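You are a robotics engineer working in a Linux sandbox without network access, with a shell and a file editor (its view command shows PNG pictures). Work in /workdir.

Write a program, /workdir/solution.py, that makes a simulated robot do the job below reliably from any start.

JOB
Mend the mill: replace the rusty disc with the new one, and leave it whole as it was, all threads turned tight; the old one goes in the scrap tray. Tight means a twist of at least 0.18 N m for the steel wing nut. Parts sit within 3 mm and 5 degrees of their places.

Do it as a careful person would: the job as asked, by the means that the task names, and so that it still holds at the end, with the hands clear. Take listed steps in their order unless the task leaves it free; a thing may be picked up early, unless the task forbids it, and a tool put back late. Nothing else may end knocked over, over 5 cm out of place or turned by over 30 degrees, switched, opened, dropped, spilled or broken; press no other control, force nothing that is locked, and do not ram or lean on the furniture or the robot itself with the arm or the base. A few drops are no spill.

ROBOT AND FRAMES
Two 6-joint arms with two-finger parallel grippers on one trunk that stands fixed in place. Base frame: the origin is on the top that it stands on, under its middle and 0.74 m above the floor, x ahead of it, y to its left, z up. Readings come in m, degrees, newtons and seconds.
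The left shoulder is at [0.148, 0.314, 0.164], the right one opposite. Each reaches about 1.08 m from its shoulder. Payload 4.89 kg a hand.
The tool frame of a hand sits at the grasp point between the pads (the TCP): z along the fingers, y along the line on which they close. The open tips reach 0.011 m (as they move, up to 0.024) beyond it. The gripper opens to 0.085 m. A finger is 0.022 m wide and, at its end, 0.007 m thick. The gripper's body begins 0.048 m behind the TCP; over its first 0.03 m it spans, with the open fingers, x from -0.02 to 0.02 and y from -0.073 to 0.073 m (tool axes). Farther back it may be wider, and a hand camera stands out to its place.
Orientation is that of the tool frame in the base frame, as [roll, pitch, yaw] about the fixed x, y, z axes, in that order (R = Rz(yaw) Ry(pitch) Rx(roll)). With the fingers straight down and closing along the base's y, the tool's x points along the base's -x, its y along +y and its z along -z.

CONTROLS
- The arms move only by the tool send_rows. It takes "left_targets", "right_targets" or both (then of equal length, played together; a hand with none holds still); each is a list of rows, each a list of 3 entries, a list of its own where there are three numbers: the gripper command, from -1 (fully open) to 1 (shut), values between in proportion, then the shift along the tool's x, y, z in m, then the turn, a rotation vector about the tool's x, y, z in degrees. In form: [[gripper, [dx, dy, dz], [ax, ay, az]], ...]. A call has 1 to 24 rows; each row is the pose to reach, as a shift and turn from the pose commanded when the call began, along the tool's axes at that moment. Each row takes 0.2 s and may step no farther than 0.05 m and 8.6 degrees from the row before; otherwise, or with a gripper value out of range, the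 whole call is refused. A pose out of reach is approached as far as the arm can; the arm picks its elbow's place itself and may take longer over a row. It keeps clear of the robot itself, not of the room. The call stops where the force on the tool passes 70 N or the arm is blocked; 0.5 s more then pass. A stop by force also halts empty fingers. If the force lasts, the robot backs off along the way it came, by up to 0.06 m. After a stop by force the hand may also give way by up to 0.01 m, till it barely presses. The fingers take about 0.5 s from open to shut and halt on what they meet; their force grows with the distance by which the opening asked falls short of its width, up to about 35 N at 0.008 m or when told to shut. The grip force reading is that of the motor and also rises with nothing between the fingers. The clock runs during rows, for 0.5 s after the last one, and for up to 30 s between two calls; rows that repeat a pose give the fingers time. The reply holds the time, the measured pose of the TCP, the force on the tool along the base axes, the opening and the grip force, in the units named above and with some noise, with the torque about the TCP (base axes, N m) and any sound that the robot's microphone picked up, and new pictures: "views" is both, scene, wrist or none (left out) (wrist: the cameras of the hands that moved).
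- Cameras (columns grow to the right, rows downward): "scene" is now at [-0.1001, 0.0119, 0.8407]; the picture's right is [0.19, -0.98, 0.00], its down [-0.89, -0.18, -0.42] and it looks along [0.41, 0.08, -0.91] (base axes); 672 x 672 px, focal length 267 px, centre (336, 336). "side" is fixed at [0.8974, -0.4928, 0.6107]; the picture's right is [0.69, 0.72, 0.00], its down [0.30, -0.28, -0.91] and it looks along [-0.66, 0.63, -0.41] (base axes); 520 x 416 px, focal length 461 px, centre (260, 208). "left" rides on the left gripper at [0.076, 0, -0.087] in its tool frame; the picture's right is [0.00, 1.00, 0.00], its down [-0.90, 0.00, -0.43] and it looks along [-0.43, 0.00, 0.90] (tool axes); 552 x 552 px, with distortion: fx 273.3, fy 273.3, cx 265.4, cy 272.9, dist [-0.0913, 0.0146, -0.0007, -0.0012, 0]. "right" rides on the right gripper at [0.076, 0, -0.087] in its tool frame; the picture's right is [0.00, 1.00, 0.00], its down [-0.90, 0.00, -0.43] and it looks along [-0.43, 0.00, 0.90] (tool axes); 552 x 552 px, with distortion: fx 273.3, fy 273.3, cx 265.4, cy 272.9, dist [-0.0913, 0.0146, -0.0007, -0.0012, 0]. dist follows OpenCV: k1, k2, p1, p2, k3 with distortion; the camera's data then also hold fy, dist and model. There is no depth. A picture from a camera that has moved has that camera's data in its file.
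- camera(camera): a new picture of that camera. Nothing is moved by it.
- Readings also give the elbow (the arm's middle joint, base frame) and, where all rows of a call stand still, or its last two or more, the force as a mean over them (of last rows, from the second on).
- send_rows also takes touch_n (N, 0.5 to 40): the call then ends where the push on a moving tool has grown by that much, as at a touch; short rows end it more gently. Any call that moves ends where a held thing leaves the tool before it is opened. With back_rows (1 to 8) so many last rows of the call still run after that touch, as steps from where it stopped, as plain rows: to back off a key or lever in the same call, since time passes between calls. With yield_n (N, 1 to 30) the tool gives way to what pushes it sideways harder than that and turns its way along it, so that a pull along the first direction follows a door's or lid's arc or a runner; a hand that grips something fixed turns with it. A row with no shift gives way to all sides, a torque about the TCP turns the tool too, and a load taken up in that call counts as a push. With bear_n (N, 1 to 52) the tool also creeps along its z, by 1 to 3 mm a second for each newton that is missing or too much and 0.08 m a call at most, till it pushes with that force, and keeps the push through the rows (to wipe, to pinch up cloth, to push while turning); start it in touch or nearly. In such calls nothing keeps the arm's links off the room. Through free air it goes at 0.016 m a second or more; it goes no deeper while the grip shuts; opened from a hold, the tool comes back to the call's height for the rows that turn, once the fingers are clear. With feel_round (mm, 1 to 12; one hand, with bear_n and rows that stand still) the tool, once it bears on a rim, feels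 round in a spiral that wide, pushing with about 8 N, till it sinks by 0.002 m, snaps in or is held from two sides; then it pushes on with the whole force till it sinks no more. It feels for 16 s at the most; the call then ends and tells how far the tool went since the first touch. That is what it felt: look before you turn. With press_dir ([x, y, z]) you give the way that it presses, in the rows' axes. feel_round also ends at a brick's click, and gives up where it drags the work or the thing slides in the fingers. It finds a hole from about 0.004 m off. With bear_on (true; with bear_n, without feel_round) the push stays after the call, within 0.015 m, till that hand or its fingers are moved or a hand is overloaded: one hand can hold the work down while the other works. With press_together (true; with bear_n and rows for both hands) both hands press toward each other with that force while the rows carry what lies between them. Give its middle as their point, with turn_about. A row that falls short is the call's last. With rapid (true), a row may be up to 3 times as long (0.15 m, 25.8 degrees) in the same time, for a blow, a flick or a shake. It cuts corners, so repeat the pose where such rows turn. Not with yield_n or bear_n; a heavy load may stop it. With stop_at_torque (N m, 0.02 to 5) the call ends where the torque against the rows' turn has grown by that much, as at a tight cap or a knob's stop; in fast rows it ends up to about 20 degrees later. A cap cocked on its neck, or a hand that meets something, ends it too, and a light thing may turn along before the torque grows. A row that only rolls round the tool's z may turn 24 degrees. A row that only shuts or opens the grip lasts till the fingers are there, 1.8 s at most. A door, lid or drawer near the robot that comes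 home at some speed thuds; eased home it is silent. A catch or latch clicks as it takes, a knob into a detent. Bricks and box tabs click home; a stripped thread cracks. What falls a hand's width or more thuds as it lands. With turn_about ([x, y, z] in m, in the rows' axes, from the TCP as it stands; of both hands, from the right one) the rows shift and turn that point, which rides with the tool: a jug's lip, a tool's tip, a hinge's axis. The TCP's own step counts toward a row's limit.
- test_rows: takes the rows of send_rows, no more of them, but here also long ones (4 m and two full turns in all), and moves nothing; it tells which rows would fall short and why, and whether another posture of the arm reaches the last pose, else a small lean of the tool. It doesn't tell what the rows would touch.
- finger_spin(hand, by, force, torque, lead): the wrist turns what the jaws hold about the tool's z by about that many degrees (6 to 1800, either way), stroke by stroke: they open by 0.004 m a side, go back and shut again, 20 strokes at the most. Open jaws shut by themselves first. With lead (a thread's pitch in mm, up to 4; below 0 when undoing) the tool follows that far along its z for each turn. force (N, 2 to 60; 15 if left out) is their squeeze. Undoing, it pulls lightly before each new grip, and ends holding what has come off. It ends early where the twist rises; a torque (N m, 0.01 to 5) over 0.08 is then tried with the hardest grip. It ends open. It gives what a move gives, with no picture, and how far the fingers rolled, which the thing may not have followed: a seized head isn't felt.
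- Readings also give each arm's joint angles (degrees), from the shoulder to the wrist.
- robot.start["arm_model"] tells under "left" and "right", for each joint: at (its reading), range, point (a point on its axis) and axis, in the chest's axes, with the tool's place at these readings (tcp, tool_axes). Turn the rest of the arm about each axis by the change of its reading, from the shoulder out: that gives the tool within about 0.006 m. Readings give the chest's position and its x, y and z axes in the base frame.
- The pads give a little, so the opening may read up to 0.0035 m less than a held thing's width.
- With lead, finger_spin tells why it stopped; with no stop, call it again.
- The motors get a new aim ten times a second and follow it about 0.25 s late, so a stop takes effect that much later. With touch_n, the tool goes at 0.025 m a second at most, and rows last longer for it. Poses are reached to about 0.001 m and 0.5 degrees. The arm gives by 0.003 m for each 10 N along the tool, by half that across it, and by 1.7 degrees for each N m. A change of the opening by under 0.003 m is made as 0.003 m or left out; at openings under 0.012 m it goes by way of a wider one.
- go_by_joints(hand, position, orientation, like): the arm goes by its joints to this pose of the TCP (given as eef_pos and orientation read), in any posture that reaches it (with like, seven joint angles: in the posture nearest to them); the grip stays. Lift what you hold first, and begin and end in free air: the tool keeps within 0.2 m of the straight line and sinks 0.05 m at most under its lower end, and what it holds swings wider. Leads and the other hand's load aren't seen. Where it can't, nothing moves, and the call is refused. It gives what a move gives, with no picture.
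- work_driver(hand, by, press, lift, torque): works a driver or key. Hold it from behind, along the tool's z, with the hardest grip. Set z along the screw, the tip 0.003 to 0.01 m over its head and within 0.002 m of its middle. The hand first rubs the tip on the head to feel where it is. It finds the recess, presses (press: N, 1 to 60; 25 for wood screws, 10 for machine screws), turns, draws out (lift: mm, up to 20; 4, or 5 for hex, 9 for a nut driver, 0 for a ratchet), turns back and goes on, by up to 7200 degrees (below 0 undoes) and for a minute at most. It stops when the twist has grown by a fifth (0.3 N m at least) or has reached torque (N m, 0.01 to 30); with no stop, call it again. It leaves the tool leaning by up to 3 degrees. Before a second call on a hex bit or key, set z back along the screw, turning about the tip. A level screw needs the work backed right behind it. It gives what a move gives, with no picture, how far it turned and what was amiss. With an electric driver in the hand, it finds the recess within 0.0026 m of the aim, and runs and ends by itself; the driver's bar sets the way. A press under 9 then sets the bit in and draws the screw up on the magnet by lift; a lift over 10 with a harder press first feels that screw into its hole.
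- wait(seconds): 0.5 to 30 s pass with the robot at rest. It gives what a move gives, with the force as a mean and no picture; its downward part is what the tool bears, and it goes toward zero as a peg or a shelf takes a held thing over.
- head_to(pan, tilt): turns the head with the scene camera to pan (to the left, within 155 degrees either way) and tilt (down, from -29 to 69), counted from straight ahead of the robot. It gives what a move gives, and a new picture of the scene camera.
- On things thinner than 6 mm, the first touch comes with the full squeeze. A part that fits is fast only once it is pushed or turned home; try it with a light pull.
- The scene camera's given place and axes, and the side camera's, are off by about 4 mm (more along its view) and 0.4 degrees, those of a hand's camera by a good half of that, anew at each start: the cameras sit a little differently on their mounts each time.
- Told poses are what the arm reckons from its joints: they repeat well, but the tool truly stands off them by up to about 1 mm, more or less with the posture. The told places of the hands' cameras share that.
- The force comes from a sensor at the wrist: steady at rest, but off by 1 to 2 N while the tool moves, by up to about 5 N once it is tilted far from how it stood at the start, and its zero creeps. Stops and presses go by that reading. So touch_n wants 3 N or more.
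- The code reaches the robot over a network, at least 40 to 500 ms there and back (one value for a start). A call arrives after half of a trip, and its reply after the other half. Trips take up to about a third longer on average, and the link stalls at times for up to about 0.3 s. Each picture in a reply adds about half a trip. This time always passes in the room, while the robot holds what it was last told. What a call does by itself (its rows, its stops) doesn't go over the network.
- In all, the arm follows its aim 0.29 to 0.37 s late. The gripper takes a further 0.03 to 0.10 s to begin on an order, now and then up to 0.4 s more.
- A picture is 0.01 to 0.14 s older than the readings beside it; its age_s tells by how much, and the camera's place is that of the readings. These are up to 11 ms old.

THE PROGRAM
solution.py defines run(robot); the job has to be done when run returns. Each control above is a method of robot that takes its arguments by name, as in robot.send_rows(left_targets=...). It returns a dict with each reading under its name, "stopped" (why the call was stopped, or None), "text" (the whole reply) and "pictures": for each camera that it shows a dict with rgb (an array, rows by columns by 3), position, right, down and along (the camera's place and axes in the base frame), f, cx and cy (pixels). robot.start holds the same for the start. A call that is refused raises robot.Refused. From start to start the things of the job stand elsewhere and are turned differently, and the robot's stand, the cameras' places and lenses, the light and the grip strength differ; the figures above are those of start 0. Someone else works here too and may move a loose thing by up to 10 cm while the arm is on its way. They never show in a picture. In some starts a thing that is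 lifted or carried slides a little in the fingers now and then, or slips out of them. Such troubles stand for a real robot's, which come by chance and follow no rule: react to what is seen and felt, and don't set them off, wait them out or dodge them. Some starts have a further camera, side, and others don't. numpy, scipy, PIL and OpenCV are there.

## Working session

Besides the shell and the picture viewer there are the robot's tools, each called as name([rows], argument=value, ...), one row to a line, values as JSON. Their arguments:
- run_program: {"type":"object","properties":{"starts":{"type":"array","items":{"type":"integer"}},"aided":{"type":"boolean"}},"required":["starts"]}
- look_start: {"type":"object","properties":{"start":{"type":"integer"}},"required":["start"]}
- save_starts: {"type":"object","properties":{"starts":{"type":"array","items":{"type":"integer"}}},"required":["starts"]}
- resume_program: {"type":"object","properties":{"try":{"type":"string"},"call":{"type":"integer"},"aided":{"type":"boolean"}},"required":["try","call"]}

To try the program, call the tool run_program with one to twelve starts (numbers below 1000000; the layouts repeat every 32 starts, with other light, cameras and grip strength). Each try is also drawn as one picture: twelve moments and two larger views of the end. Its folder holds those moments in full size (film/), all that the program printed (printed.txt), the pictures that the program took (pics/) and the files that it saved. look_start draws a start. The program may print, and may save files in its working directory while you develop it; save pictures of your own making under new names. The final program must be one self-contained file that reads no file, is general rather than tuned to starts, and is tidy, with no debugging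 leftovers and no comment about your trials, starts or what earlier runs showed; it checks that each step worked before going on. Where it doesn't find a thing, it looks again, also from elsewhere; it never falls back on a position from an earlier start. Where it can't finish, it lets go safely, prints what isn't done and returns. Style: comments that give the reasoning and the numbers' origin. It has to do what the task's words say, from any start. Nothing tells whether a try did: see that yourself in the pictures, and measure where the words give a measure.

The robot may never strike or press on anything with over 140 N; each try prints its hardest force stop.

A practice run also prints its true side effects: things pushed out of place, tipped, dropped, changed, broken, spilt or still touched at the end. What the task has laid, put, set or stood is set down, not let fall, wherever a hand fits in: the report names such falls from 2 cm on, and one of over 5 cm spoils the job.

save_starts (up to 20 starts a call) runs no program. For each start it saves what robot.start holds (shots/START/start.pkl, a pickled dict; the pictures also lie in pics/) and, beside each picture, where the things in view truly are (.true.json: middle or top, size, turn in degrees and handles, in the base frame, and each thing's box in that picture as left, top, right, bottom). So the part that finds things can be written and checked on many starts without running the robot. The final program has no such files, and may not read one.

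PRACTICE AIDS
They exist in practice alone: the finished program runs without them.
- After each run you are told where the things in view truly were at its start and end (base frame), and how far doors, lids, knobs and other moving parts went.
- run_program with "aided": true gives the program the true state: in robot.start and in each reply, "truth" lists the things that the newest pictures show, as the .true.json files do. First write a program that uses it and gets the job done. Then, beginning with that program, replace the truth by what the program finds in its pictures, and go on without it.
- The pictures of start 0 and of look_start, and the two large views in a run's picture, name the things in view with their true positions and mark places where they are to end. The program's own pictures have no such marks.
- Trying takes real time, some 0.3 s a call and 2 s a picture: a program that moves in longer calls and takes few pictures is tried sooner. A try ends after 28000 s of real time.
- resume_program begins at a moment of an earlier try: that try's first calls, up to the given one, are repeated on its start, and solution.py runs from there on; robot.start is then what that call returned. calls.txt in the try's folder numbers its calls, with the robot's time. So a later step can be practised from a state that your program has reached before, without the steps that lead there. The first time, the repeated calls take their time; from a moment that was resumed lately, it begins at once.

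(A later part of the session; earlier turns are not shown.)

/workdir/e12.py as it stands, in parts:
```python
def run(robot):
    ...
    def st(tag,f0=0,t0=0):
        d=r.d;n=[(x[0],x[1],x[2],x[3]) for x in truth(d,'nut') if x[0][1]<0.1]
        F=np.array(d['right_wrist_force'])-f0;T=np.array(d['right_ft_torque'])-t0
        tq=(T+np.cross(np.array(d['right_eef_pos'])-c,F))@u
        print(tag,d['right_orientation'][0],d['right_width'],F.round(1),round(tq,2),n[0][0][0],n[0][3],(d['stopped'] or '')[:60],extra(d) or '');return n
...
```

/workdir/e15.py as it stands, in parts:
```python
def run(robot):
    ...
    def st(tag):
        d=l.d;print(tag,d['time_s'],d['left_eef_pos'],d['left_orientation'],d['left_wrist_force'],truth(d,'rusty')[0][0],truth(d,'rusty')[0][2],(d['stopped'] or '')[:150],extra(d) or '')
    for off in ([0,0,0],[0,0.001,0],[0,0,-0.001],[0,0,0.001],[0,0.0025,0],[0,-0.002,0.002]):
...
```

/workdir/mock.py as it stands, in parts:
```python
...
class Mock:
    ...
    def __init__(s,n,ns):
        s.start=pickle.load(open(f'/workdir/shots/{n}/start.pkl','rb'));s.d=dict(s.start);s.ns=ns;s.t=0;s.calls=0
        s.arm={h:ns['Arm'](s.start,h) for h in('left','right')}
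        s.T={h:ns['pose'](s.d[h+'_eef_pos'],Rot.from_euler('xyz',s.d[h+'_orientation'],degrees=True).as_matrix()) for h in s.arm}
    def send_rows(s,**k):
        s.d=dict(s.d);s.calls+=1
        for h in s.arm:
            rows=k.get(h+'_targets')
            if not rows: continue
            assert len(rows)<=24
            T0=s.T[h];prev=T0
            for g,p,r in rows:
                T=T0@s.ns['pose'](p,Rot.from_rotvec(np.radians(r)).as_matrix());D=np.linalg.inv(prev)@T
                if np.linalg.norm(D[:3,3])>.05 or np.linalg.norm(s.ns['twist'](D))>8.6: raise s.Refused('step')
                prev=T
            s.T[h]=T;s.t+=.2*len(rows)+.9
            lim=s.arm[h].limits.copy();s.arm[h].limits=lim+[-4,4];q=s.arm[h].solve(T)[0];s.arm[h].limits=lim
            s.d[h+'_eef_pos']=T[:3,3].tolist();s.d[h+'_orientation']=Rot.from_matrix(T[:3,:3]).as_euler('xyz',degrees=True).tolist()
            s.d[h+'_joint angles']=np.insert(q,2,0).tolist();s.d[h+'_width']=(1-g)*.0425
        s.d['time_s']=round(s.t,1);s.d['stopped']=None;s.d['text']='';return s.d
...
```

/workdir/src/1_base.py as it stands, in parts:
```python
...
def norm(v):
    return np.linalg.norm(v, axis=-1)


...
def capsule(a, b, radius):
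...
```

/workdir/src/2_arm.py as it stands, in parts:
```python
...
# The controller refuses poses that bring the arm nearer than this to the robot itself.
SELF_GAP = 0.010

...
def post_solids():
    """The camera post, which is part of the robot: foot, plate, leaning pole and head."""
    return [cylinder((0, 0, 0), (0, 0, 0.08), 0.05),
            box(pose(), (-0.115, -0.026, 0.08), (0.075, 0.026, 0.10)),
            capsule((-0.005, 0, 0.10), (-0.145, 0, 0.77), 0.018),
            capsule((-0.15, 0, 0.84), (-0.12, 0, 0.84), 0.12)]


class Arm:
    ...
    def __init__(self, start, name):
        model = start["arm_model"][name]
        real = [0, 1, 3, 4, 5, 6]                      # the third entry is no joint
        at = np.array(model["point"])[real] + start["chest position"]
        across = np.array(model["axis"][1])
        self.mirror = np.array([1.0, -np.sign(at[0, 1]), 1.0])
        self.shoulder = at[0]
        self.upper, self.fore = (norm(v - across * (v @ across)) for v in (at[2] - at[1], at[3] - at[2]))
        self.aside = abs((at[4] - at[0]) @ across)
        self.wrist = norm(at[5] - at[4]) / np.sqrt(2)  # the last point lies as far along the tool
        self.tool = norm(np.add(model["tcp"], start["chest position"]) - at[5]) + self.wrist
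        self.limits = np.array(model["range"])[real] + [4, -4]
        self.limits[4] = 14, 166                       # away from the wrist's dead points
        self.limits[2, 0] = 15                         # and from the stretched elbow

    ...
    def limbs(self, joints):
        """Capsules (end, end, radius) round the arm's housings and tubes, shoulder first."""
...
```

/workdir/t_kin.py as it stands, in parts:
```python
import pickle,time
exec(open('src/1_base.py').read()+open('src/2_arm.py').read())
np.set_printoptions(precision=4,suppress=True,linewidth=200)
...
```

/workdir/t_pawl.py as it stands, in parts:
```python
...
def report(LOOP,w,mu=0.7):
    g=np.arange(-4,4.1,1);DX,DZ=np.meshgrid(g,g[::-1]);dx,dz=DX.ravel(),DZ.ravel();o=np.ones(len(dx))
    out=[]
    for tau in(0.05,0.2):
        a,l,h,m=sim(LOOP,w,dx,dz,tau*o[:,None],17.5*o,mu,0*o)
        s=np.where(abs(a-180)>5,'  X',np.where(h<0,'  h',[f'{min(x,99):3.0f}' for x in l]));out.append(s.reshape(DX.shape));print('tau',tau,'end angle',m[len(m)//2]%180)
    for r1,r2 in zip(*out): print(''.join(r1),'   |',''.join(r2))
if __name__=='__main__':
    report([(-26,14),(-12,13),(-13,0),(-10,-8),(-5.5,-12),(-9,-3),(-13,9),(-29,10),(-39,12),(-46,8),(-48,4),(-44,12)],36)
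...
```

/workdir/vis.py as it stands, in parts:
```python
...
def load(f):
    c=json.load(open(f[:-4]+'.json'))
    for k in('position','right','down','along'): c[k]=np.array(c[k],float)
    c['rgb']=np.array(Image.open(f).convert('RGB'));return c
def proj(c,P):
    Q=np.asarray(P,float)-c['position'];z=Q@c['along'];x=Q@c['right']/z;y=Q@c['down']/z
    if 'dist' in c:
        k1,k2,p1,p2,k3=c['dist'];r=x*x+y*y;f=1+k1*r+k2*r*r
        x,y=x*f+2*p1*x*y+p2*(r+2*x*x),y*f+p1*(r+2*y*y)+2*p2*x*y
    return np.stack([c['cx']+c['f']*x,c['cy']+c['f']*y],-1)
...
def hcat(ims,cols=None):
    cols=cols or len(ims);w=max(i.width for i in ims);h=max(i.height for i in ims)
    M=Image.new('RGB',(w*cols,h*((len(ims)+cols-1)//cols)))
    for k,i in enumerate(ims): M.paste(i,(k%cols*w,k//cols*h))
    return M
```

View /workdir/v/a.png

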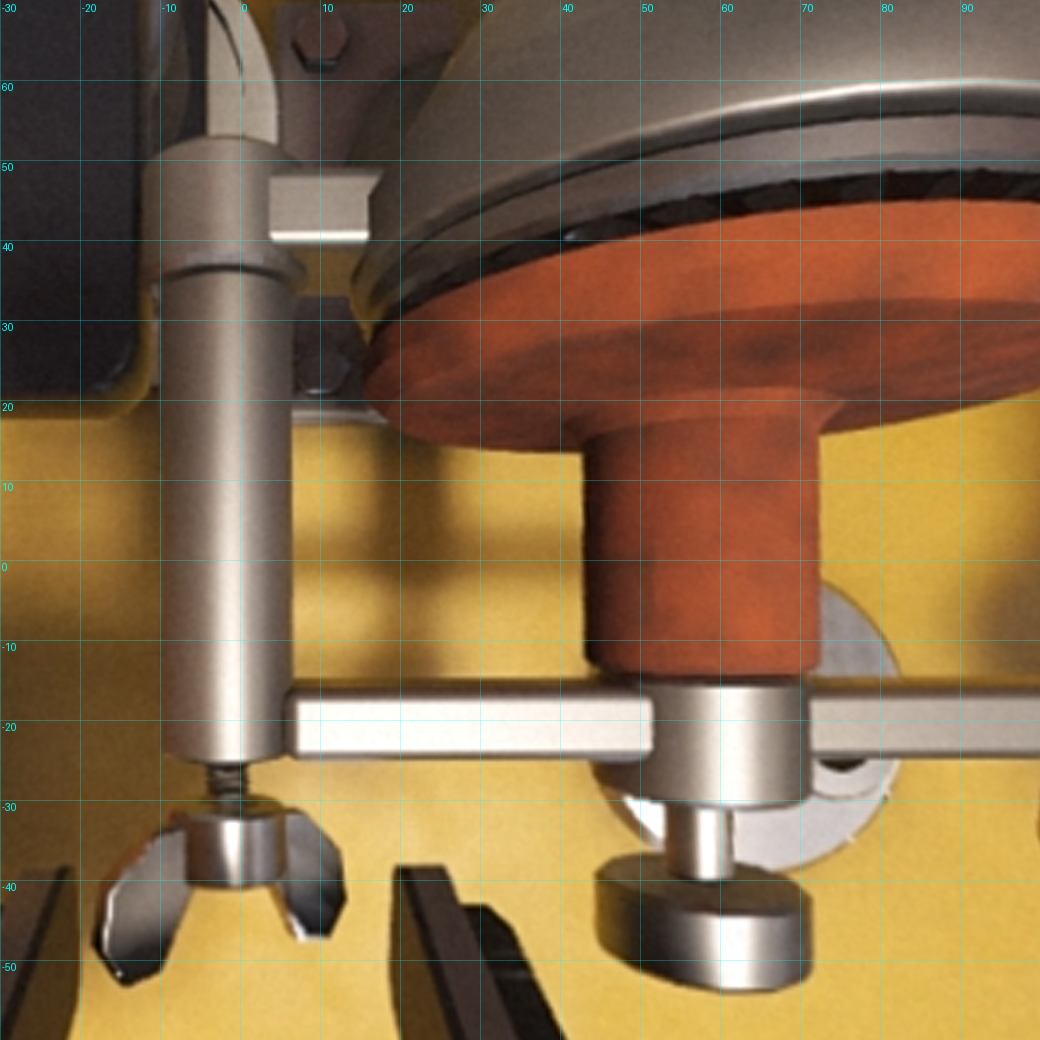

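```bash
cd /workdir && nproc && cat > t_pawl2.py <<'EOF'
import numpy as np,sys,pickle
def sim(P,w,dx,dz,tau,L,mu,th0,loops=2,sub=10,th=7.5):
    """P: n,N,2 loops; all others per-sample"""
    n,N=P.shape[:2]
    off=np.stack([dx,dz],1);p=P[:,0]+off;ang=np.radians(th0).copy();lev=np.full(n,99.);hub=lev.copy();marks=[];knob=lev.copy();o=np.ones(n)
    R=np.stack([np.stack([-th*o,0*o,0*o],1),np.stack([-13*o,0*o,6*o],1),np.stack([w,w+th,0*o],1),np.stack([w,w+13,6*o],1)],1)
    FC=np.stack([np.stack(c,1) for c in([-th*o,0*o],[0*o,0*o],[-13*o,6*o],[w,0*o],[w+th,0*o],[w+13,6*o])],1)
    j=np.arange(n);NN=np.array([[-1.,0],[1,0],[0,-1]])
    def contact(p,ang):
        e=np.stack([-np.sin(ang),np.cos(ang)],1);f=np.stack([-np.cos(ang),-np.sin(ang)],1)
        C=np.stack([s*L[:,None]*e+k*2*f for s in(1,-1) for k in(1,-1)],1)
        Q=(C-p[:,None])[:,:,None]
        d=np.stack([Q[...,0]-R[:,None,:,0],R[:,None,:,1]-Q[...,0],Q[...,1]-R[:,None,:,2]],-1)
        k=d.argmin(-1);pen1=d.min(-1).reshape(n,-1);N1=NN[k].reshape(n,-1,2);C1=np.repeat(C,4,1)
        F=p[:,None]+FC;u=(F*e[:,None]).sum(-1);v=(F*f[:,None]).sum(-1)
        d1=L[:,None]-abs(u);d2=2-abs(v);pen2=np.minimum(d1,d2)
        N2=np.where((d1<d2)[...,None],-np.sign(u)[...,None]*e[:,None],-np.sign(v)[...,None]*f[:,None])
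        pen=np.c_[pen1,pen2];Nn=np.concatenate([N1,N2],1);Cc=np.concatenate([C1,F],1);i=pen.argmax(1)
        return pen[j,i],Nn[j,i],Cc[j,i]
    cr=lambda a,b:a[:,0]*b[:,1]-a[:,1]*b[:,0]
    back=np.zeros(n)
    for i in range(1,loops*N*sub+1):
        k,f=divmod(i,sub);cmd=P[:,k%N]*(1-f/sub)+P[:,(k+1)%N]*f/sub
        v=(cmd+off-p)*(1-np.exp(-0.2/sub/tau))[:,None];p=p+v
        for it in range(2):
            pen,Nn,C=contact(p,ang);m=pen>0;arm=cr(C,Nn);dth=np.where(m,pen/np.where(abs(arm)<1,np.sign(arm)+1e-9,arm),0)
            if it==0:
                T=np.stack([-Nn[:,1],Nn[:,0]],1);slip=(v*T).sum(1)-dth*cr(C,T)
                l=np.sign(arm)*(arm+mu*np.tanh(slip/(0.1*np.linalg.norm(v,axis=1)+1e-9))*cr(C,T))/np.hypot(1,mu)
                lev=np.where(m&(pen>0.02),np.minimum(lev,l),lev)
            ang=ang+np.clip(dth,-.2,.2);back+=np.maximum(-np.clip(dth,-.2,.2),0)
        for r in R.transpose(1,0,2):
            dxx=lambda c:np.maximum(np.maximum(p[:,0]+r[:,0]-c,c-p[:,0]-r[:,1]),0)
            zz=np.maximum(p[:,1]+r[:,2],0)
            hub=np.minimum(hub,np.hypot(dxx(0),zz)-6.75);knob=np.minimum(knob,np.hypot(dxx(-60),zz)-12)
        if i%(N*sub)==0: marks.append(np.degrees(ang))
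    return marks[-1]-marks[-2],lev,hub,marks[-1],knob,np.degrees(back)
def report(LOOP,w,mu=0.7,th0=0):
    g=np.arange(-4,4.1,1);DX,DZ=np.meshgrid(g,g[::-1]);dx,dz=DX.ravel(),DZ.ravel();o=np.ones(len(dx));out=[]
    for tau in(0.05,0.2):
        a,l,h,m,k,b=sim(np.tile(np.array(LOOP,float),(len(o),1,1)),w*o,dx,dz,tau*o,17.5*o,mu,th0*o,loops=3)
        s=np.where(abs(a-180)>5,'  X',[f'{min(x,99):3.0f}' for x in l]);out.append(s.reshape(DX.shape));c=len(m)//2
        print('tau',tau,'end angle %.0f hub %.1f knob %.1f back %.0f'%(m[c]%180,h[c],k[c],b[c]))
    for r1,r2 in zip(*out): print(''.join(r1),'   |',''.join(r2))
def opt(P0,w0,seed,gens=120,pop=48,T=2.5):
    rng=np.random.default_rng(seed);N=len(P0);x=np.r_[np.ravel(P0),w0].astype(float);sig=np.ones(len(x))*1.5
    C=[(dx*T,dz*T,tau,L) for (dx,dz) in[(1,1),(1,-1),(-1,1),(-1,-1),(0,0),(1.2,0),(-1.2,0),(0,1.2),(0,-1.2)] for tau,L in[(.05,17),(.18,18.3)]]
    C=np.array(C);K=len(C);best=(-1e9,x)
    for g in range(gens):
        Xs=x+sig*rng.normal(size=(pop,len(x)));Xs[0]=x
        P=np.repeat(Xs[:,:-1].reshape(pop,N,2),K,0);w=np.repeat(Xs[:,-1],K);c=np.tile(C,(pop,1))
        a,l,h,m,k,b=[v.reshape(pop,K) for v in sim(P,w,c[:,0],c[:,1],c[:,2],c[:,3],0.7,np.zeros(len(w))-15,sub=8)]
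        l=np.clip(l,-8,9);l=np.where(abs(a-180)>8,-12,l)
        Q=Xs[:,:-1].reshape(pop,N,2);acc=np.linalg.norm(np.roll(Q,1,1)+np.roll(Q,-1,1)-2*Q,axis=2)
        f=0.5*l.min(1)+0.5*l.mean(1)+0.6*np.minimum(h.min(1)+1.0,0)+0.25*np.minimum(k.min(1),0)-0.02*b.mean(1)-0.03*acc.mean(1)
        i=np.argsort(-f)[:pop//4];wt=np.log(len(i)+.5)-np.log(np.arange(1,len(i)+1));wt/=wt.sum()
        if f[i[0]]>best[0]: best=(f[i[0]],Xs[i[0]].copy())
        d=Xs[i]-x;x=x+wt@d;sig=np.clip(np.sqrt(0.85*sig**2+0.15*(wt@d**2)),0.15,3)
    return best
if __name__=='__main__':
    P0=[(-22,10),(-29,10),(-36,10.5),(-42,10),(-46,8),(-40,11.5),(-26,13),(-13,13),(-10.5,8),(-10.5,0),(-10.5,-8),(-9.5,-15),(-10,-8),(-12,2),(-15,8),(-18,10)]
    if len(sys.argv)==1: report(P0,34,th0=-15)
    else:
        f,x=opt(P0,34,int(sys.argv[1]));print('score',round(f,2),'w',round(x[-1],1),[tuple(p) for p in x[:-1].reshape(-1,2).round(1).tolist()]);report(x[:-1].reshape(-1,2),x[-1],th0=-15)
EOF
time python3 t_pawl2.py
```

```text
2
tau 0.05 end angle 152 hub 2.4 knob -0.9 back 0
tau 0.2 end angle 28 hub 2.4 knob 1.6 back 83
  X  X  X  X -9  X  X -0 -1    |   X  X  X  X  X  X  X  X  X
-10  X  X  X -7  X -9 -9 -0    |   X  X  X  X  X  X  X  X  X
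  X  X  3  4 -7  X -9 -9 -9    |   X  X  X  X  X  X  X  X  X
  X -9 -9  5 -7  X -9-10  2    |   X  X  X  X -9  X  X  X  X
  X -9  2 -9 -7  X-10-10 -9    |   X  X  X -9  X  X  X  X  X
 -9 -9 -9 -9 -8  X-10-10 -9    |   X  X -9 -9 -9  X  X  X  X
 -9 -9 -9 -9 -9  X  X -9 -9    |   X -9 -9-10 -9-10 -9 -9  X
  2 -9  1 -9 -8  X-10-10 -9    |  -9 -9-10  X  X-10-10 -9  X
 -9 -9 -9  2 -9 -9 -9 -2  4    |  -9-10  X  X-10  X  X-10  X
real	0m0.508s
user	0m0.574s
sys	0m0.012s
```

```bash
cd /workdir && cat > t.py <<'EOF'
import re,numpy as np
src=open('t_pawl2.py').read().split("if __name__")[0].replace("        if i%(N*sub)==0:","        if DBG and i%(sub//2)==0: print(i/sub,p[0].round(1),np.degrees(ang[0]).round(0),lev[0].round(1));lev[:]=99\n        if i%(N*sub)==0:")
DBG=1;exec(src)
P0=[(-22,10),(-29,10),(-36,10.5),(-42,10),(-46,8),(-40,11.5),(-26,13),(-13,13),(-10.5,8),(-10.5,0),(-10.5,-8),(-9.5,-15),(-10,-8),(-12,2),(-15,8),(-18,10)]
o=np.ones(1)
try: sim(np.array([P0],float),34*o,0*o,0*o,.05*o,17.5*o,.7,-15*o,loops=1)
except IndexError: pass
EOF
python3 t.py | paste - - 
```

```text
0.5 [-24.3  10. ] -15.0 99.0	1.0 [-27.6  10. ] -15.0 12.1
1.5 [-31.1  10.2] -3.0 9.8	2.0 [-34.6  10.4] 14.0 8.3
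2.5 [-37.8  10.3] 30.0 9.2	3.0 [-40.8  10.1] 43.0 9.9
3.5 [-43.1   9.4] 53.0 11.0	4.0 [-45.2   8.4] 61.0 11.7
4.5 [-43.9   9.2] 62.0 12.5	5.0 [-41.2  10.8] 62.0 99.0
5.5 [-35.6  11.9] 62.0 99.0	6.0 [-28.8  12.7] 62.0 99.0
6.5 [-22.2  13. ] 62.0 99.0	7.0 [-15.6  13. ] 62.0 99.0
7.5 [-12.5  11.4] 62.0 99.0	8.0 [-11.   9.] 66.0 6.0
8.5 [-10.6   5.5] 78.0 7.3	9.0 [-10.5   1.6] 98.0 -7.3
9.5 [-10.5  -2.4] 113.0 8.7	10.0 [-10.5  -6.4] 131.0 9.6
10.5 [-10.2 -10. ] 143.0 11.1	11.0 [ -9.7 -13.6] 151.0 12.9
11.5 [ -9.7 -12.5] 152.0 14.8	12.0 [-9.9 -9.4] 152.0 99.0
12.5 [-10.6  -4.9] 152.0 99.0	13.0 [-11.6  -0. ] 152.0 99.0
13.5 [-12.9   3.7] 152.0 99.0	14.0 [-14.4   6.8] 152.0 99.0
14.5 [-15.9   8.5] 152.0 99.0	15.0 [-17.4   9.6] 152.0 99.0
15.5 [-19.2   9.9] 152.0 99.0	16.0 [-21.2  10. ] 152.0 99.0
```

```bash
cd /workdir && python3 - <<'EOF'
s=open('t_pawl2.py').read()
a=s.index("        Q=(C-p[:,None])");b=s.index("    cr=lambda")
s=s[:a]+'''        B=R+np.stack([p[:,0],p[:,0],p[:,1]],1)[:,None]          # n,4,3
        ix,iX,iz=C[...,0].argmin(1),C[...,0].argmax(1),C[...,1].argmax(1)
        V=np.stack([C[j,iX],C[j,ix],C[j,iz]],1)                  # n,3,2
        ov=[V[:,None,0,0]-B[...,0],B[...,1]-V[:,None,1,0],V[:,None,2,1]-B[...,2]]
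        F=np.stack([np.stack([B[...,a_],B[...,2]+h_],-1) for a_ in(0,1) for h_ in(0,60)],2)   # n,4,4,2
        AX=np.stack([e,-e,f,-f],1);ext=np.stack([L,L,2*o,2*o],1)
        pr=np.einsum('nrck,nak->nrca',F,AX);ci=pr.argmin(2);ov=np.concatenate([np.stack(ov,-1),ext[:,None]-pr.min(2)],-1)
        ax=ov.argmin(-1);pen=ov.min(-1);r=pen.argmax(1);ax=ax[j,r];pen=pen[j,r];b=B[j,r]
        v1=V[j,np.minimum(ax,2)];v1=np.stack([np.clip(v1[:,0],b[:,0],b[:,1]),np.maximum(v1[:,1],b[:,2])],1)
        a2=np.maximum(ax-3,0);v2=F[j,r,ci[j,r,a2]];u=(v2*e).sum(1);v2=v2+e*(np.clip(u,-L,L)-u)[:,None]
        fin=(ax<3)[:,None]
        return pen,np.where(fin,NN[np.minimum(ax,2)],-AX[j,a2]),np.where(fin,v1,v2)
'''+s[b:]
open('t_pawl2.py','w').write(s)
EOF
time python3 t_pawl2.py; python3 -c "
from t_pawl2 import *
report([(-26,14),(-12,13),(-13,0),(-10,-8),(-5.5,-12),(-9,-3),(-13,9),(-29,10),(-39,12),(-46,8),(-48,4),(-44,12)],36,th0=70)"
```

```text
tau 0.05 end angle 152 hub 2.4 knob -0.9 back 0
tau 0.2 end angle 143 hub 2.4 knob 1.6 back 0
  X  X  X -9 -9  X  1 -0 -1    |   X  X  X  X  X  X  X  X  X
-10  X  X  X  3  2  2  1 -0    |   X  X  X  X  X  X  X  X  X
  X  3  3  4  4  3  3  2  1    |   X  X  X  X  X  X  X  X  X
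  X  3  4  5  5  4  4  3  2    |   X  X  X  X -9  X  X  X  X
  1  3  4  5  6  5  5  4  3    |   X  X  X -9 -9  X  X  X  X
 -1  3  4  5  7  7  6  5  4    |   X  X -9 -9 -9 -9  X  X  X
  2  3  4  5  7  6  6  6  5    |   X -9 -9-10 -9-10 -9  X  X
 -1  3  4  5  6  5  6  5  5    |  -9 -9-10  X  X-10-10 -9  X
  2  3  4  4  5  5  5  4  4    |  -9-10  X  X-10  X  X -9 -9
tau 0.05 end angle 77 hub -0.5 knob -5.1 back 0
tau 0.2 end angle 64 hub -0.0 knob -1.9 back 104
  X  X  X  X  X  5  4  4  3    |   X  X  X  X  X  X  X  X  X
  X  X  X  5  7  6  6  5  4    |   X  X  X  X  X  X  X  X  X
  X  X  5  6  7  7  7  6  5    |   X  X  X  X  X  X  X  X  X
  X  X  6  7  8  8  8  7  6    |   X  X  X  X  X  X  X  X  X
  X -8  6  7  9  9  8  7  6    |   X  X  X  X  X -8 -8 -8 -9
  X -9  7  8  8  8  8  7  6    |   X  X  X  X -9-10-10-10 -9
  X -9  7  8  8  8  7  7  6    |   X  X  X -9  X  X -9  X  X
  X -9  7  7  7  7  6 -1 -1    |   X  X -9-10  X  5  5  4  4
-10 -9  6  5  4  3  0 -1 -0    | -10 -9-10  X-10 -9  4  3  3
real	0m0.659s
user	0m0.744s
sys	0m0.016s
```

```bash
cd /workdir && (OMP_NUM_THREADS=1 timeout 560 python3 t_pawl2.py 1 > /tmp/o1 & OMP_NUM_THREADS=1 timeout 560 python3 t_pawl2.py 2 > /tmp/o2; wait; cat /tmp/o1 /tmp/o2)
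```

```text
score 5.12 w 30.9 [(-23.9, 10.2), (-31.0, 13.2), (-40.3, 9.6), (-45.8, 7.0), (-47.8, 8.2), (-44.7, 10.2), (-26.5, 12.8), (-8.0, 15.1), (-2.7, 11.6), (-11.7, 1.5), (-10.4, -10.3), (-9.0, -18.5), (-10.2, -15.9), (-17.1, 2.4), (-17.8, 3.7), (-22.8, 9.1)]
tau 0.05 end angle 162 hub 2.5 knob -2.5 back 0
tau 0.2 end angle 156 hub 2.3 knob -0.9 back 0
  X  X -1  2  9  8  X  X  X    |  -9  X  4  4  4  4  3  3  2
 -8  X 10 10  9  8  7  6  6    | -10  5  5  5  5  5  4  3  3
 -8 -8 10 10  9  8  7  7  6    |  -8  6  6  6  6  5  5  4  5
 -8 -8 10 10  9  8  8  7  6    |  -8  7  7  7  7  6  6  6  5
-10 -8 10 10  9  9  8  7  6    |  -8  8  8  8  8  7  7  6  5
-10-10 10  9  9  9  8  7  6    |  -8  9  9  8  8  7  7  6  5
 -8 -6  9  9  8  8  7  7  6    |  -8  8  8  7  7  7  6  6  5
-10 -7  8  8  7  7  7  6  5    |  -8  7  7  6  6  6  6  5  5
 -6  7  7  7  7  6  6  6  5    |   X  6  6  5  5  5  5  5  4
score 5.13 w 31.8 [(-21.9, 8.3), (-29.3, 13.2), (-36.4, 11.6), (-43.7, 7.5), (-51.2, 8.9), (-42.7, 8.7), (-24.9, 14.0), (-4.3, 13.9), (-3.8, 8.5), (-12.5, 4.2), (-10.3, -11.3), (-8.6, -25.6), (-11.0, -12.0), (-13.0, -3.6), (-17.4, 4.2), (-23.3, 11.1)]
tau 0.05 end angle 156 hub 2.1 knob -2.9 back 0
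tau 0.2 end angle 154 hub 2.5 knob -0.9 back 0
  X -4  2  8  8  X  X-10  X    |   X -9  3  3  3  3  2  2  1
  X  4  9  8  9  8  7  7  6    |   X  4  4  4  4  4  3  3  2
 -8 -8  9  8  9  8  7  7  6    |  -8  7  7  7  6  5  4  4  3
-10 -9  9  8  9  8  8  7  6    |  -8  8  8  8  6  6  5  4  5
  X  X  9  8  9  9  8  7  6    |  -8 10  9  9  7  7  7  6  5
 -8 -8  9  8  9  9  8  7  6    |  -8  9  9  8  8  7  7  6  5
 -8 -8  9  8  8  8  7  7  6    |  -9  8  8  7  7  7  6  6  5
 -8 -7  8  7  7  7  7  6  6    |  -9  7  7  6  6  6  6  5  5
 -9  7  7  7  6  6  6  5  5    |  -7  6  6  6  5  5  5  4  4
```

```bash
cd /workdir && python3 -c "
from t_pawl2 import *
report([(-25,10),(-33,12),(-42,10),(-48,7),(-50,8),(-46,11),(-28,13.5),(-10,14.5),(-7,11),(-11,2),(-10.5,-10),(-9,-18),(-10.5,-15),(-15,0),(-18,5),(-22,9)],34,th0=-15)
report([(-25,10),(-33,12),(-42,10),(-48,7),(-50,7),(-46,11),(-28,14),(-10,15),(-8,12),(-11,2),(-10.5,-10),(-9,-18),(-10,-15),(-13,-2),(-16,5),(-20,9)],34,th0=-15)"
```

```text
tau 0.05 end angle 155 hub 2.4 knob -3.7 back 0
tau 0.2 end angle 151 hub 2.0 knob -2.2 back 0
  X -1  1  5  5  5  5  4  5    |   X -9  X  3  3  3  2  2  1
  6  6  6  6  6  6  5  6  5    |  -9  X  5  5  4  4  3  3  2
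  4  7  7  6  7  7  7  6  5    | -10  X  6  6  5  5  4  3  3
 -1  9  7  6  7  8  7  6  5    |   X  7  7  6  6  6  5  4  4
 -1  9  7  6  7  8  7  6  5    |   X  8  8  6  6  7  6  5  5
  7  9  7  6  7  8  7  6  6    |  -1  8  8  6  6  7  7  6  5
  8  3  7  6  7  7  7  7  6    |   6  7  7  6  6  6  6  6  5
  3  7  7  6  6  6  6  6  6    |   6  6  6  6  5  5  5  5  5
 -1  1  7  6  6  5  5  5  5    |  -1  5  5  5  5  5  4  4  4
tau 0.05 end angle 155 hub 2.4 knob -4.4 back 0
tau 0.2 end angle 151 hub 1.9 knob -2.6 back 0
  X -1  1  5  5  5  5  4  5    |  -9 -9  X  3  4  3  3  2  1
  6  5  5  6  6  6  6  6  5    |  -9  X  3  3  4  4  4  3  2
  4  5  5  6  7  7  7  6  5    | -10  X  4  4  5  5  5  4  3
 -1  5  5  6  7  8  7  6  5    |   X  4  4  5  6  6  6  5  4
 -1  5  5  6  7  8  7  6  5    |   X  4  4  5  6  7  7  6  5
  6  5  5  6  7  8  7  6  5    |  -1  4  4  5  7  7  7  6  5
  6  3  5  6  7  7  7  7  6    |   6  4  4  5  6  6  6  6  5
  3  5  5  6  6  6  6  6  6    |  -2  4  4  5  6  5  5  5  5
 -1  1  5  6  6  5  5  5  5    |  -2  4  4  5  5  5  4  4  4
```

```bash
cd /workdir
python3 - <<'EOF'
s=open('src/2_arm.py').read()
s=s.replace("SELF_GAP = 0.010","SELF_GAP = 0.005").replace("capsule((-0.005, 0, 0.10), (-0.145, 0, 0.77), 0.018)","capsule((0, 0, 0.10), (-0.16, 0, 0.772), 0.015)")
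open('src/2_arm.py','w').write(s)
import pickle,numpy as np
np.set_printoptions(linewidth=200,suppress=True,precision=2)
for n in (0,1,2,3,4,8,13,17,19,32,33,34,1000,1001):
    d=pickle.load(open(f'shots/{n}/start.pkl','rb'))
    print(n,[np.round(np.delete(d[h+'_joint angles'],2)).astype(int).tolist() for h in('left','right')],np.array(d['left_eef_pos']),np.array(d['right_eef_pos']),np.array(d['chest position']))
print(d['arm_model']['right']['range'],d['arm_model']['left']['range'])
print(open('shots/3/pics/000_scene.true.json').read()[:2500])
EOF
```

```text
0 [[-40, -11, 88, 77, 90, -40], [41, 8, 79, 87, 90, 41]] [0.46 0.57 0.43] [0.39 0.04 0.36] [-0.    0.    0.16]
1 [[3, -6, 93, 86, 90, 3], [0, -5, 92, 87, 90, 0]] [0.5  0.26 0.37] [ 0.51 -0.28  0.37] [-0.    0.    0.16]
2 [[39, 19, 66, 85, 90, 39], [0, -5, 93, 88, 90, 0]] [ 0.47 -0.08  0.36] [ 0.51 -0.28  0.36] [ 0.   -0.    0.16]
3 [[-32, -22, 97, 75, 90, -32], [33, 14, 65, 79, 90, 33]] [0.4  0.48 0.42] [0.47 0.01 0.41] [0.   0.   0.16]
4 [[36, 18, 56, 73, 90, 36], [-39, -7, 86, 79, 90, -39]] [ 0.47 -0.04  0.44] [ 0.48 -0.59  0.42] [-0.   -0.    0.16]
8 [[44, 13, 65, 77, 90, 44], [-43, -6, 95, 90, 90, -43]] [ 0.38 -0.08  0.42] [ 0.48 -0.63  0.35] [ 0.   -0.    0.16]
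13 [[-40, -22, 94, 73, 90, -40], [0, -4, 81, 77, 90, 1]] [0.39 0.52 0.43] [ 0.51 -0.28  0.43] [0.   0.   0.16]
17 [[26, 18, 64, 82, 90, 26], [-20, -16, 97, 81, 90, -20]] [0.56 0.03 0.38] [ 0.46 -0.42  0.39] [-0.    0.    0.16]
19 [[-40, -15, 96, 82, 90, -40], [0, -5, 88, 83, 90, 0]] [0.44 0.56 0.39] [ 0.51 -0.28  0.39] [ 0.   -0.    0.16]
32 [[-27, -18, 98, 80, 90, -27], [42, 9, 72, 81, 90, 42]] [0.43 0.46 0.39] [0.39 0.05 0.4 ] [ 0.   -0.    0.16]
33 [[19, -3, 81, 78, 90, 19], [0, -4, 82, 78, 90, 0]] [0.45 0.14 0.43] [ 0.51 -0.28  0.43] [-0.   -0.    0.16]
34 [[32, 26, 52, 78, 90, 32], [0, -5, 90, 85, 90, 0]] [ 0.56 -0.05  0.38] [ 0.51 -0.28  0.38] [-0.   -0.    0.16]
1000 [[37, 19, 54, 73, 90, 37], [-48, -15, 86, 72, 90, -48]] [ 0.47 -0.05  0.44] [ 0.4  -0.6   0.46] [ 0.   -0.    0.16]
1001 [[5, -4, 85, 80, 90, 5], [0, -4, 85, 80, 90, 0]] [0.5  0.25 0.41] [ 0.51 -0.28  0.41] [ 0.   -0.    0.16]
[[-170.0, 170.0], [-95.0, 112.0], [0.0, 0.0], [2.0, 164.0], [-66.0, 273.0], [-170.0, 170.0], [-175.0, 175.0]] [[-170.0, 170.0], [-95.0, 112.0], [0.0, 0.0], [2.0, 164.0], [-66.0, 273.0], [-170.0, 170.0], [-175.0, 175.0]]
{"time_s": 0.0, "things": [{"name": "new disc", "centre": [0.325, 0.02, 0.021], "size": [0.084, 0.084, 0.042], "yaw": 133.0, "tilt": 0, "foot_top_z": [0.0, 0.042], "box": [443, 325, 485, 368]}, {"name": "mill yoke", "centre": [0.092, 0.1, 0.124], "size": [0.025, 0.137, 0.085], "yaw": 180.0, "tilt": 90, "foot_top_z": [0.112, 0.137], "box": [337, 389, 432, 458]}, {"name": "steel wing nut", "centre": [0.066, 0.04, 0.125], "size": [0.036, 0.015, 0.02], "yaw": 177.0, "tilt": 90, "foot_top_z": [0.107, 0.143], "box": [408, 452, 419, 468]}, {"name": "steel wing nut", "centre": [0.066, 0.16, 0.125], "size": [0.036, 0.015, 0.02], "yaw": 177.0, "tilt": 90, "foot_top_z": [0.107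, 0.143], "box": [335, 423, 346, 439]}, {"name": "rusty disc", "centre": [0.108, 0.1, 0.124], "size": [0.084, 0.084, 0.042], "yaw": 0.0, "tilt": 90, "foot_top_z": [0.082, 0.166], "box": [364, 397, 415, 436]}, {"name": "nix scrap", "top": [0.038, 0.191, 0.004], "size": [0.144, 0.124], "yaw": -73.0}, {"name": "leaflet", "centre": [0.426, 0.418, 0.133], "size": [0.42, 0.193, 0.265], "yaw": -90.0, "tilt": 0, "foot_top_z": [0.0, 0.265], "box": [171, 85, 409, 309]}, {"name": "hand mill crank", "centre": [0.315, 0.099, 0.053], "handles": [[0.339, 0.1, 0.03]], "moves": "turns", "axis": [1.0, 0.0, 0.0], "pivot": [0.274, 0.1, 0.125], "now": 0.0, "shut_open": [0.0, 360.0]}]}
```

```bash
cd /workdir && cat > t.py <<'EOF'
import pickle,numpy as np
from vis import *
ns={};exec(open('src/1_base.py').read()+open('src/2_arm.py').read(),ns)
ims=[]
for n in (2,13,8):
    d=pickle.load(open(f'shots/{n}/start.pkl','rb'));c=load(f'shots/{n}/pics/000_scene.png');I=Image.fromarray(c['rgb']);D=ImageDraw.Draw(I)
    for h in('left','right'):
        a=ns['Arm'](d,h);q=np.delete(d[h+'_joint angles'],2);print(n,h,a.shoulder.round(3),q,round(a.aside,3))
        for p,e,r in a.limbs(q)[0][:3]:
            for t in np.linspace(0,1,4):
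                P=p[0]+(e[0]-p[0])*t if p.ndim>1 else p+(e[0]-p)*t
                u=proj(c,P);R=r*c['f']/((P-c['position'])@c['along']);D.ellipse([u[0]-R,u[1]-R,u[0]+R,u[1]+R],outline=(0,255,0))
    ims.append(I.resize((600,600)))
hcat(ims).save('v/a.png')
EOF
python3 t.py
```

```text
2 left [0.06  0.42  0.164] [38.8 19.4 65.6 84.8 89.9 38.8] 0.134
2 right [ 0.06  -0.42   0.164] [ 0.5 -5.1 93.4 88.2 90.   0.5] 0.134
13 left [0.06  0.42  0.164] [-40.1 -21.5  94.4  72.9  90.  -40.1] 0.134
13 right [ 0.06  -0.42   0.164] [ 0.5 -3.8 80.9 77.2 90.1  0.6] 0.134
8 left [0.06  0.42  0.164] [44.  12.7 64.6 77.3 90.  44. ] 0.134
8 right [ 0.06  -0.42   0.164] [-42.8  -5.7  94.9  89.5  90.  -43.1] 0.134
```

View /workdir/v/a.png

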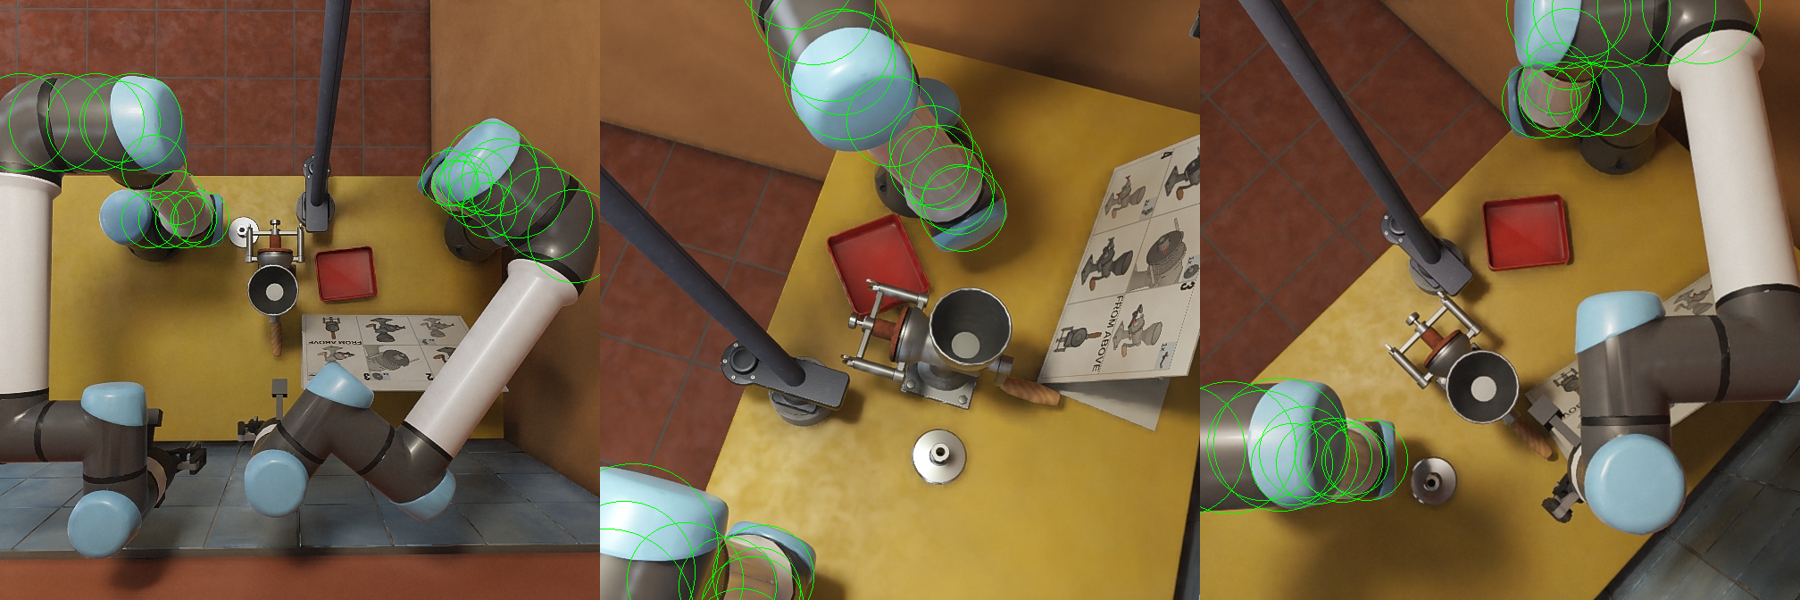

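```bash
cd /workdir && cat e15.py; echo ------; cut -c1-260 runs/021_start0/printed.txt | tail -32; echo -----; cat e12.py | head -40; cut -c1-200 runs/018_start0/printed.txt | tail -40
```

```text
def run(robot):
    l=H(robot,'left');l.g=1
    u=np.array([1.,0,0]);R=grip(u,75)
    p=np.array([0.1+0.012,0.1,0.125])-R[:,2]*0.012+u*0.022   # slide 34
    def st(tag):
        d=l.d;print(tag,d['time_s'],d['left_eef_pos'],d['left_orientation'],d['left_wrist_force'],truth(d,'rusty')[0][0],truth(d,'rusty')[0][2],(d['stopped'] or '')[:150],extra(d) or '')
    for off in ([0,0,0],[0,0.001,0],[0,0,-0.001],[0,0,0.001],[0,0.0025,0],[0,-0.002,0.002]):
        l.go(p+off,R);l.go(p+off-u*0.012,step=0.001,touch_n=5);st(off)
        if l.d['stopped']:
            d=robot.send_rows(left_targets=[l.row(l.p,l.R)]*3,bear_n=8,feel_round=4,press_dir=(l.R.T@-u).tolist());l.sync(d);st(' feel')
        l.go(np.r_[p[0],l.p[1:]],step=0.01)
------
[0, 0, 0] 175.4 [0.1255, 0.1001, 0.1367] [179.9, -15.2, -179.9] [0.8, 1.4, 2.0] [0.115, 0.1, 0.124] 90  
[0, 0.001, 0] 182.2 [0.1258, 0.1006, 0.1371] [-180.0, -15.0, -179.8] [1.2, -2.3, -0.6] [0.115, 0.1, 0.124] 90  
STOPPED stopped in row 12 (left hand): the force on the tool changed by as muc
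[0, 0, -0.001] 187.8 [0.1302, 0.1001, 0.1364] [179.9, -15.0, -179.9] [0.6, 0.6, -0.5] [0.119, 0.1, 0.124] 90 stopped in row 12 (left hand): the force on the tool changed by as much as was asked; the commanded pose now lies on the row's line, as far along as t 
 feel 205.9 [0.1026, 0.0993, 0.1371] [177.7, -14.3, -179.5] [0.6, 0.8, 0.0] [0.092, 0.099, 0.124] 90 stopped in row 3 (left hand): it sank and bears again, or is held from two sides; the commanded pose is now the measured one ['the left tool went since the fir
[0, 0, 0.001] 212.2 [0.1251, 0.0999, 0.1369] [180.0, -14.7, -180.0] [0.1, 0.4, -0.1] [0.114, 0.099, 0.124] 90  
STOPPED stopped in row 11 (left hand): the force on the tool changed by as muc
[0, 0.0025, 0] 217.6 [0.1301, 0.1011, 0.1362] [-179.8, -14.7, -179.9] [0.2, -1.1, -0.5] [0.119, 0.101, 0.124] 90 stopped in row 11 (left hand): the force on the tool changed by as much as was asked; the commanded pose now lies on the row's line, as far along a
 feel 223.9 [0.1026, 0.1007, 0.1368] [-179.3, -14.2, 179.8] [1.5, 0.4, -0.2] [0.092, 0.1, 0.124] 90 stopped in row 3 (left hand): it sank and bears again, or is held from two sides; the commanded pose is now the measured one ['the left tool went since the firs
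STOPPED stopped in row 10 (left hand): the force on the tool changed by as muc
[0, -0.002, 0.002] 229.4 [0.1307, 0.0987, 0.1369] [179.9, -14.9, -180.0] [1.0, 3.6, -0.5] [0.12, 0.098, 0.124] 91 stopped in row 10 (left hand): the force on the tool changed by as much as was asked; the commanded pose now lies on the row's line, as far along 
 feel 234.7 [0.1022, 0.0998, 0.1369] [178.8, -12.7, -179.8] [1.2, 0.1, -0.2] [0.092, 0.1, 0.124] 90 stopped in row 3 (left hand): it sank and bears again, or is held from two sides; the commanded pose is now the measured one ['the left tool went since the firs
-----
def run(robot):
    r=H(robot,'right');r.g=1-36/42.5
    u=np.array([1.,0,0]);c=np.array([0.124,0.04,0.125])
    def st(tag,f0=0,t0=0):
        d=r.d;n=[(x[0],x[1],x[2],x[3]) for x in truth(d,'nut') if x[0][1]<0.1]
        F=np.array(d['right_wrist_force'])-f0;T=np.array(d['right_ft_torque'])-t0
        tq=(T+np.cross(np.array(d['right_eef_pos'])-c,F))@u
        print(tag,d['right_orientation'][0],d['right_width'],F.round(1),round(tq,2),n[0][0][0],n[0][3],(d['stopped'] or '')[:60],extra(d) or '');return n
    def pose(phi,back=0):
        R=grip(u,90,phi);return c+u*0.0205-R[:,2]*(0.007+back),R
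    r.go(r.p+[0,0,0.02]);r.go(*pose(0,0.05));r.go(*pose(0),views='wrist')
    r.go(*pose(-15))
    f0=np.array(r.d['right_wrist_force']);t0=np.array(r.d['right_ft_torque'])
    r.go(r.p,g=1);st('shut',f0,t0)
    for phi in list(range(-17,-41,-2))+list(range(-44,-70,-4)):
        r.go(*pose(phi));st(phi,f0,t0)
        if r.d['stopped']: break
    r.go(r.p,g=1-36/42.5,views='wrist');st('open',f0,t0)
shut -165.1 0.0051 [ 0.  -2.1  1. ] -0.07 0.134 [0.106, 0.144]  
-17 -163.5 0.0051 [ 0.8 -5.3  0.8] 0.15 0.134 [0.106, 0.144]  
-19 -161.7 0.0051 [ 1.2 -2.3 -0.3] 0.12 0.134 [0.106, 0.144]  
-21 -159.6 0.0051 [ 0.5 -1.3 -0.1] 0.26 0.134 [0.106, 0.144]  
-23 -157.8 0.0055 [ 0.5 -1.1  0.8] 0.34 0.134 [0.106, 0.144]  
-25 -155.8 0.0055 [ 1.  -1.2  0.6] 0.31 0.134 [0.106, 0.145]  
-27 -153.8 0.0055 [ 0.7 -1.7 -0.1] 0.32 0.134 [0.106, 0.145]  
-29 -151.9 0.0055 [ 0.8 -2.   0.6] 0.37 0.134 [0.106, 0.145]  
-31 -149.9 0.0055 [ 1.8 -2.   0.2] 0.44 0.134 [0.106, 0.144]  
-33 -147.8 0.0055 [ 0.9 -1.8  0.1] 0.4 0.134 [0.106, 0.144]  
-35 -145.7 0.0055 [ 1.  -2.1  1. ] 0.45 0.134 [0.106, 0.144]  
-37 -145.5 0.0051 [ 1.2 -3.5  0.4] 0.95 0.134 [0.106, 0.144]  
-39 -145.4 0.0051 [ 1.1 -3.7  0.5] 0.93 0.134 [0.106, 0.144]  
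SHORT ['right hand out of reach, approached as far as the arm can: row 1 (row 1: the arm would meet the other arm; short by 0.001 m and 5.0 degrees)']
-44 -145.3 0.0051 [ 1.  -3.6  0.7] 0.95 0.134 [0.106, 0.144]  ['right hand out of reach, approached as far as the arm can: row 1 (row 1: the arm would meet the other arm; short by 0.001 m and 5.0 degr
SHORT ['right hand out of reach, approached as far as the arm can: row 1 (row 1: the arm would meet the other arm; short by 0.001 m and 7.0 degrees)']
-48 -145.3 0.0051 [ 0.9 -3.7  0.3] 0.92 0.134 [0.106, 0.144]  ['right hand out of reach, approached as far as the arm can: row 1 (row 1: the arm would meet the other arm; short by 0.001 m and 7.0 degr
SHORT ['right hand out of reach, approached as far as the arm can: row 1 (row 1: the arm would meet the other arm; short by 0.001 m and 6.0 degrees)']
-52 -145.3 0.0051 [ 0.9 -3.4  0.5] 0.9 0.134 [0.106, 0.144]  ['right hand out of reach, approached as far as the arm can: row 1 (row 1: the arm would meet the other arm; short by 0.001 m and 6.0 degre
SHORT ['right hand out of reach, approached as far as the arm can: row 1 (row 1: the arm would meet the other arm; short by 0.001 m and 7.0 degrees)']
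-56 -145.3 0.0051 [ 1.1 -3.5  0.6] 0.9 0.134 [0.106, 0.144]  ['right hand out of reach, approached as far as the arm can: row 1 (row 1: the arm would meet the other arm; short by 0.001 m and 7.0 degre
SHORT ['right hand out of reach, approached as far as the arm can: row 1 (row 1: the arm would meet the other arm; short by 0.001 m and 6.0 degrees)']
-60 -145.3 0.0051 [ 0.9 -3.5  0.5] 0.89 0.134 [0.106, 0.144]  ['right hand out of reach, approached as far as the arm can: row 1 (row 1: the arm would meet the other arm; short by 0.001 m and 6.0 degr
SHORT ['right hand out of reach, approached as far as the arm can: row 1 (row 1: the arm would meet the other arm; short by 0.001 m and 7.0 degrees)']
-64 -145.3 0.0051 [ 0.9 -3.6  0.5] 0.92 0.134 [0.106, 0.144]  ['right hand out of reach, approached as far as the arm can: row 1 (row 1: the arm would meet the other arm; short by 0.001 m and 7.0 degr
SHORT ['right hand out of reach, approached as far as the arm can: row 1 (row 1: the arm would meet the other arm; short by 0.001 m and 7.0 degrees)']
-68 -145.3 0.0051 [ 0.9 -3.7  0.7] 0.94 0.134 [0.106, 0.144]  ['right hand out of reach, approached as far as the arm can: row 1 (row 1: the arm would meet the other arm; short by 0.001 m and 7.0 degr
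open -145.3 0.0304 [  4.4 -34.3  22.3] 1.62 0.134 [0.106, 0.144]  
```

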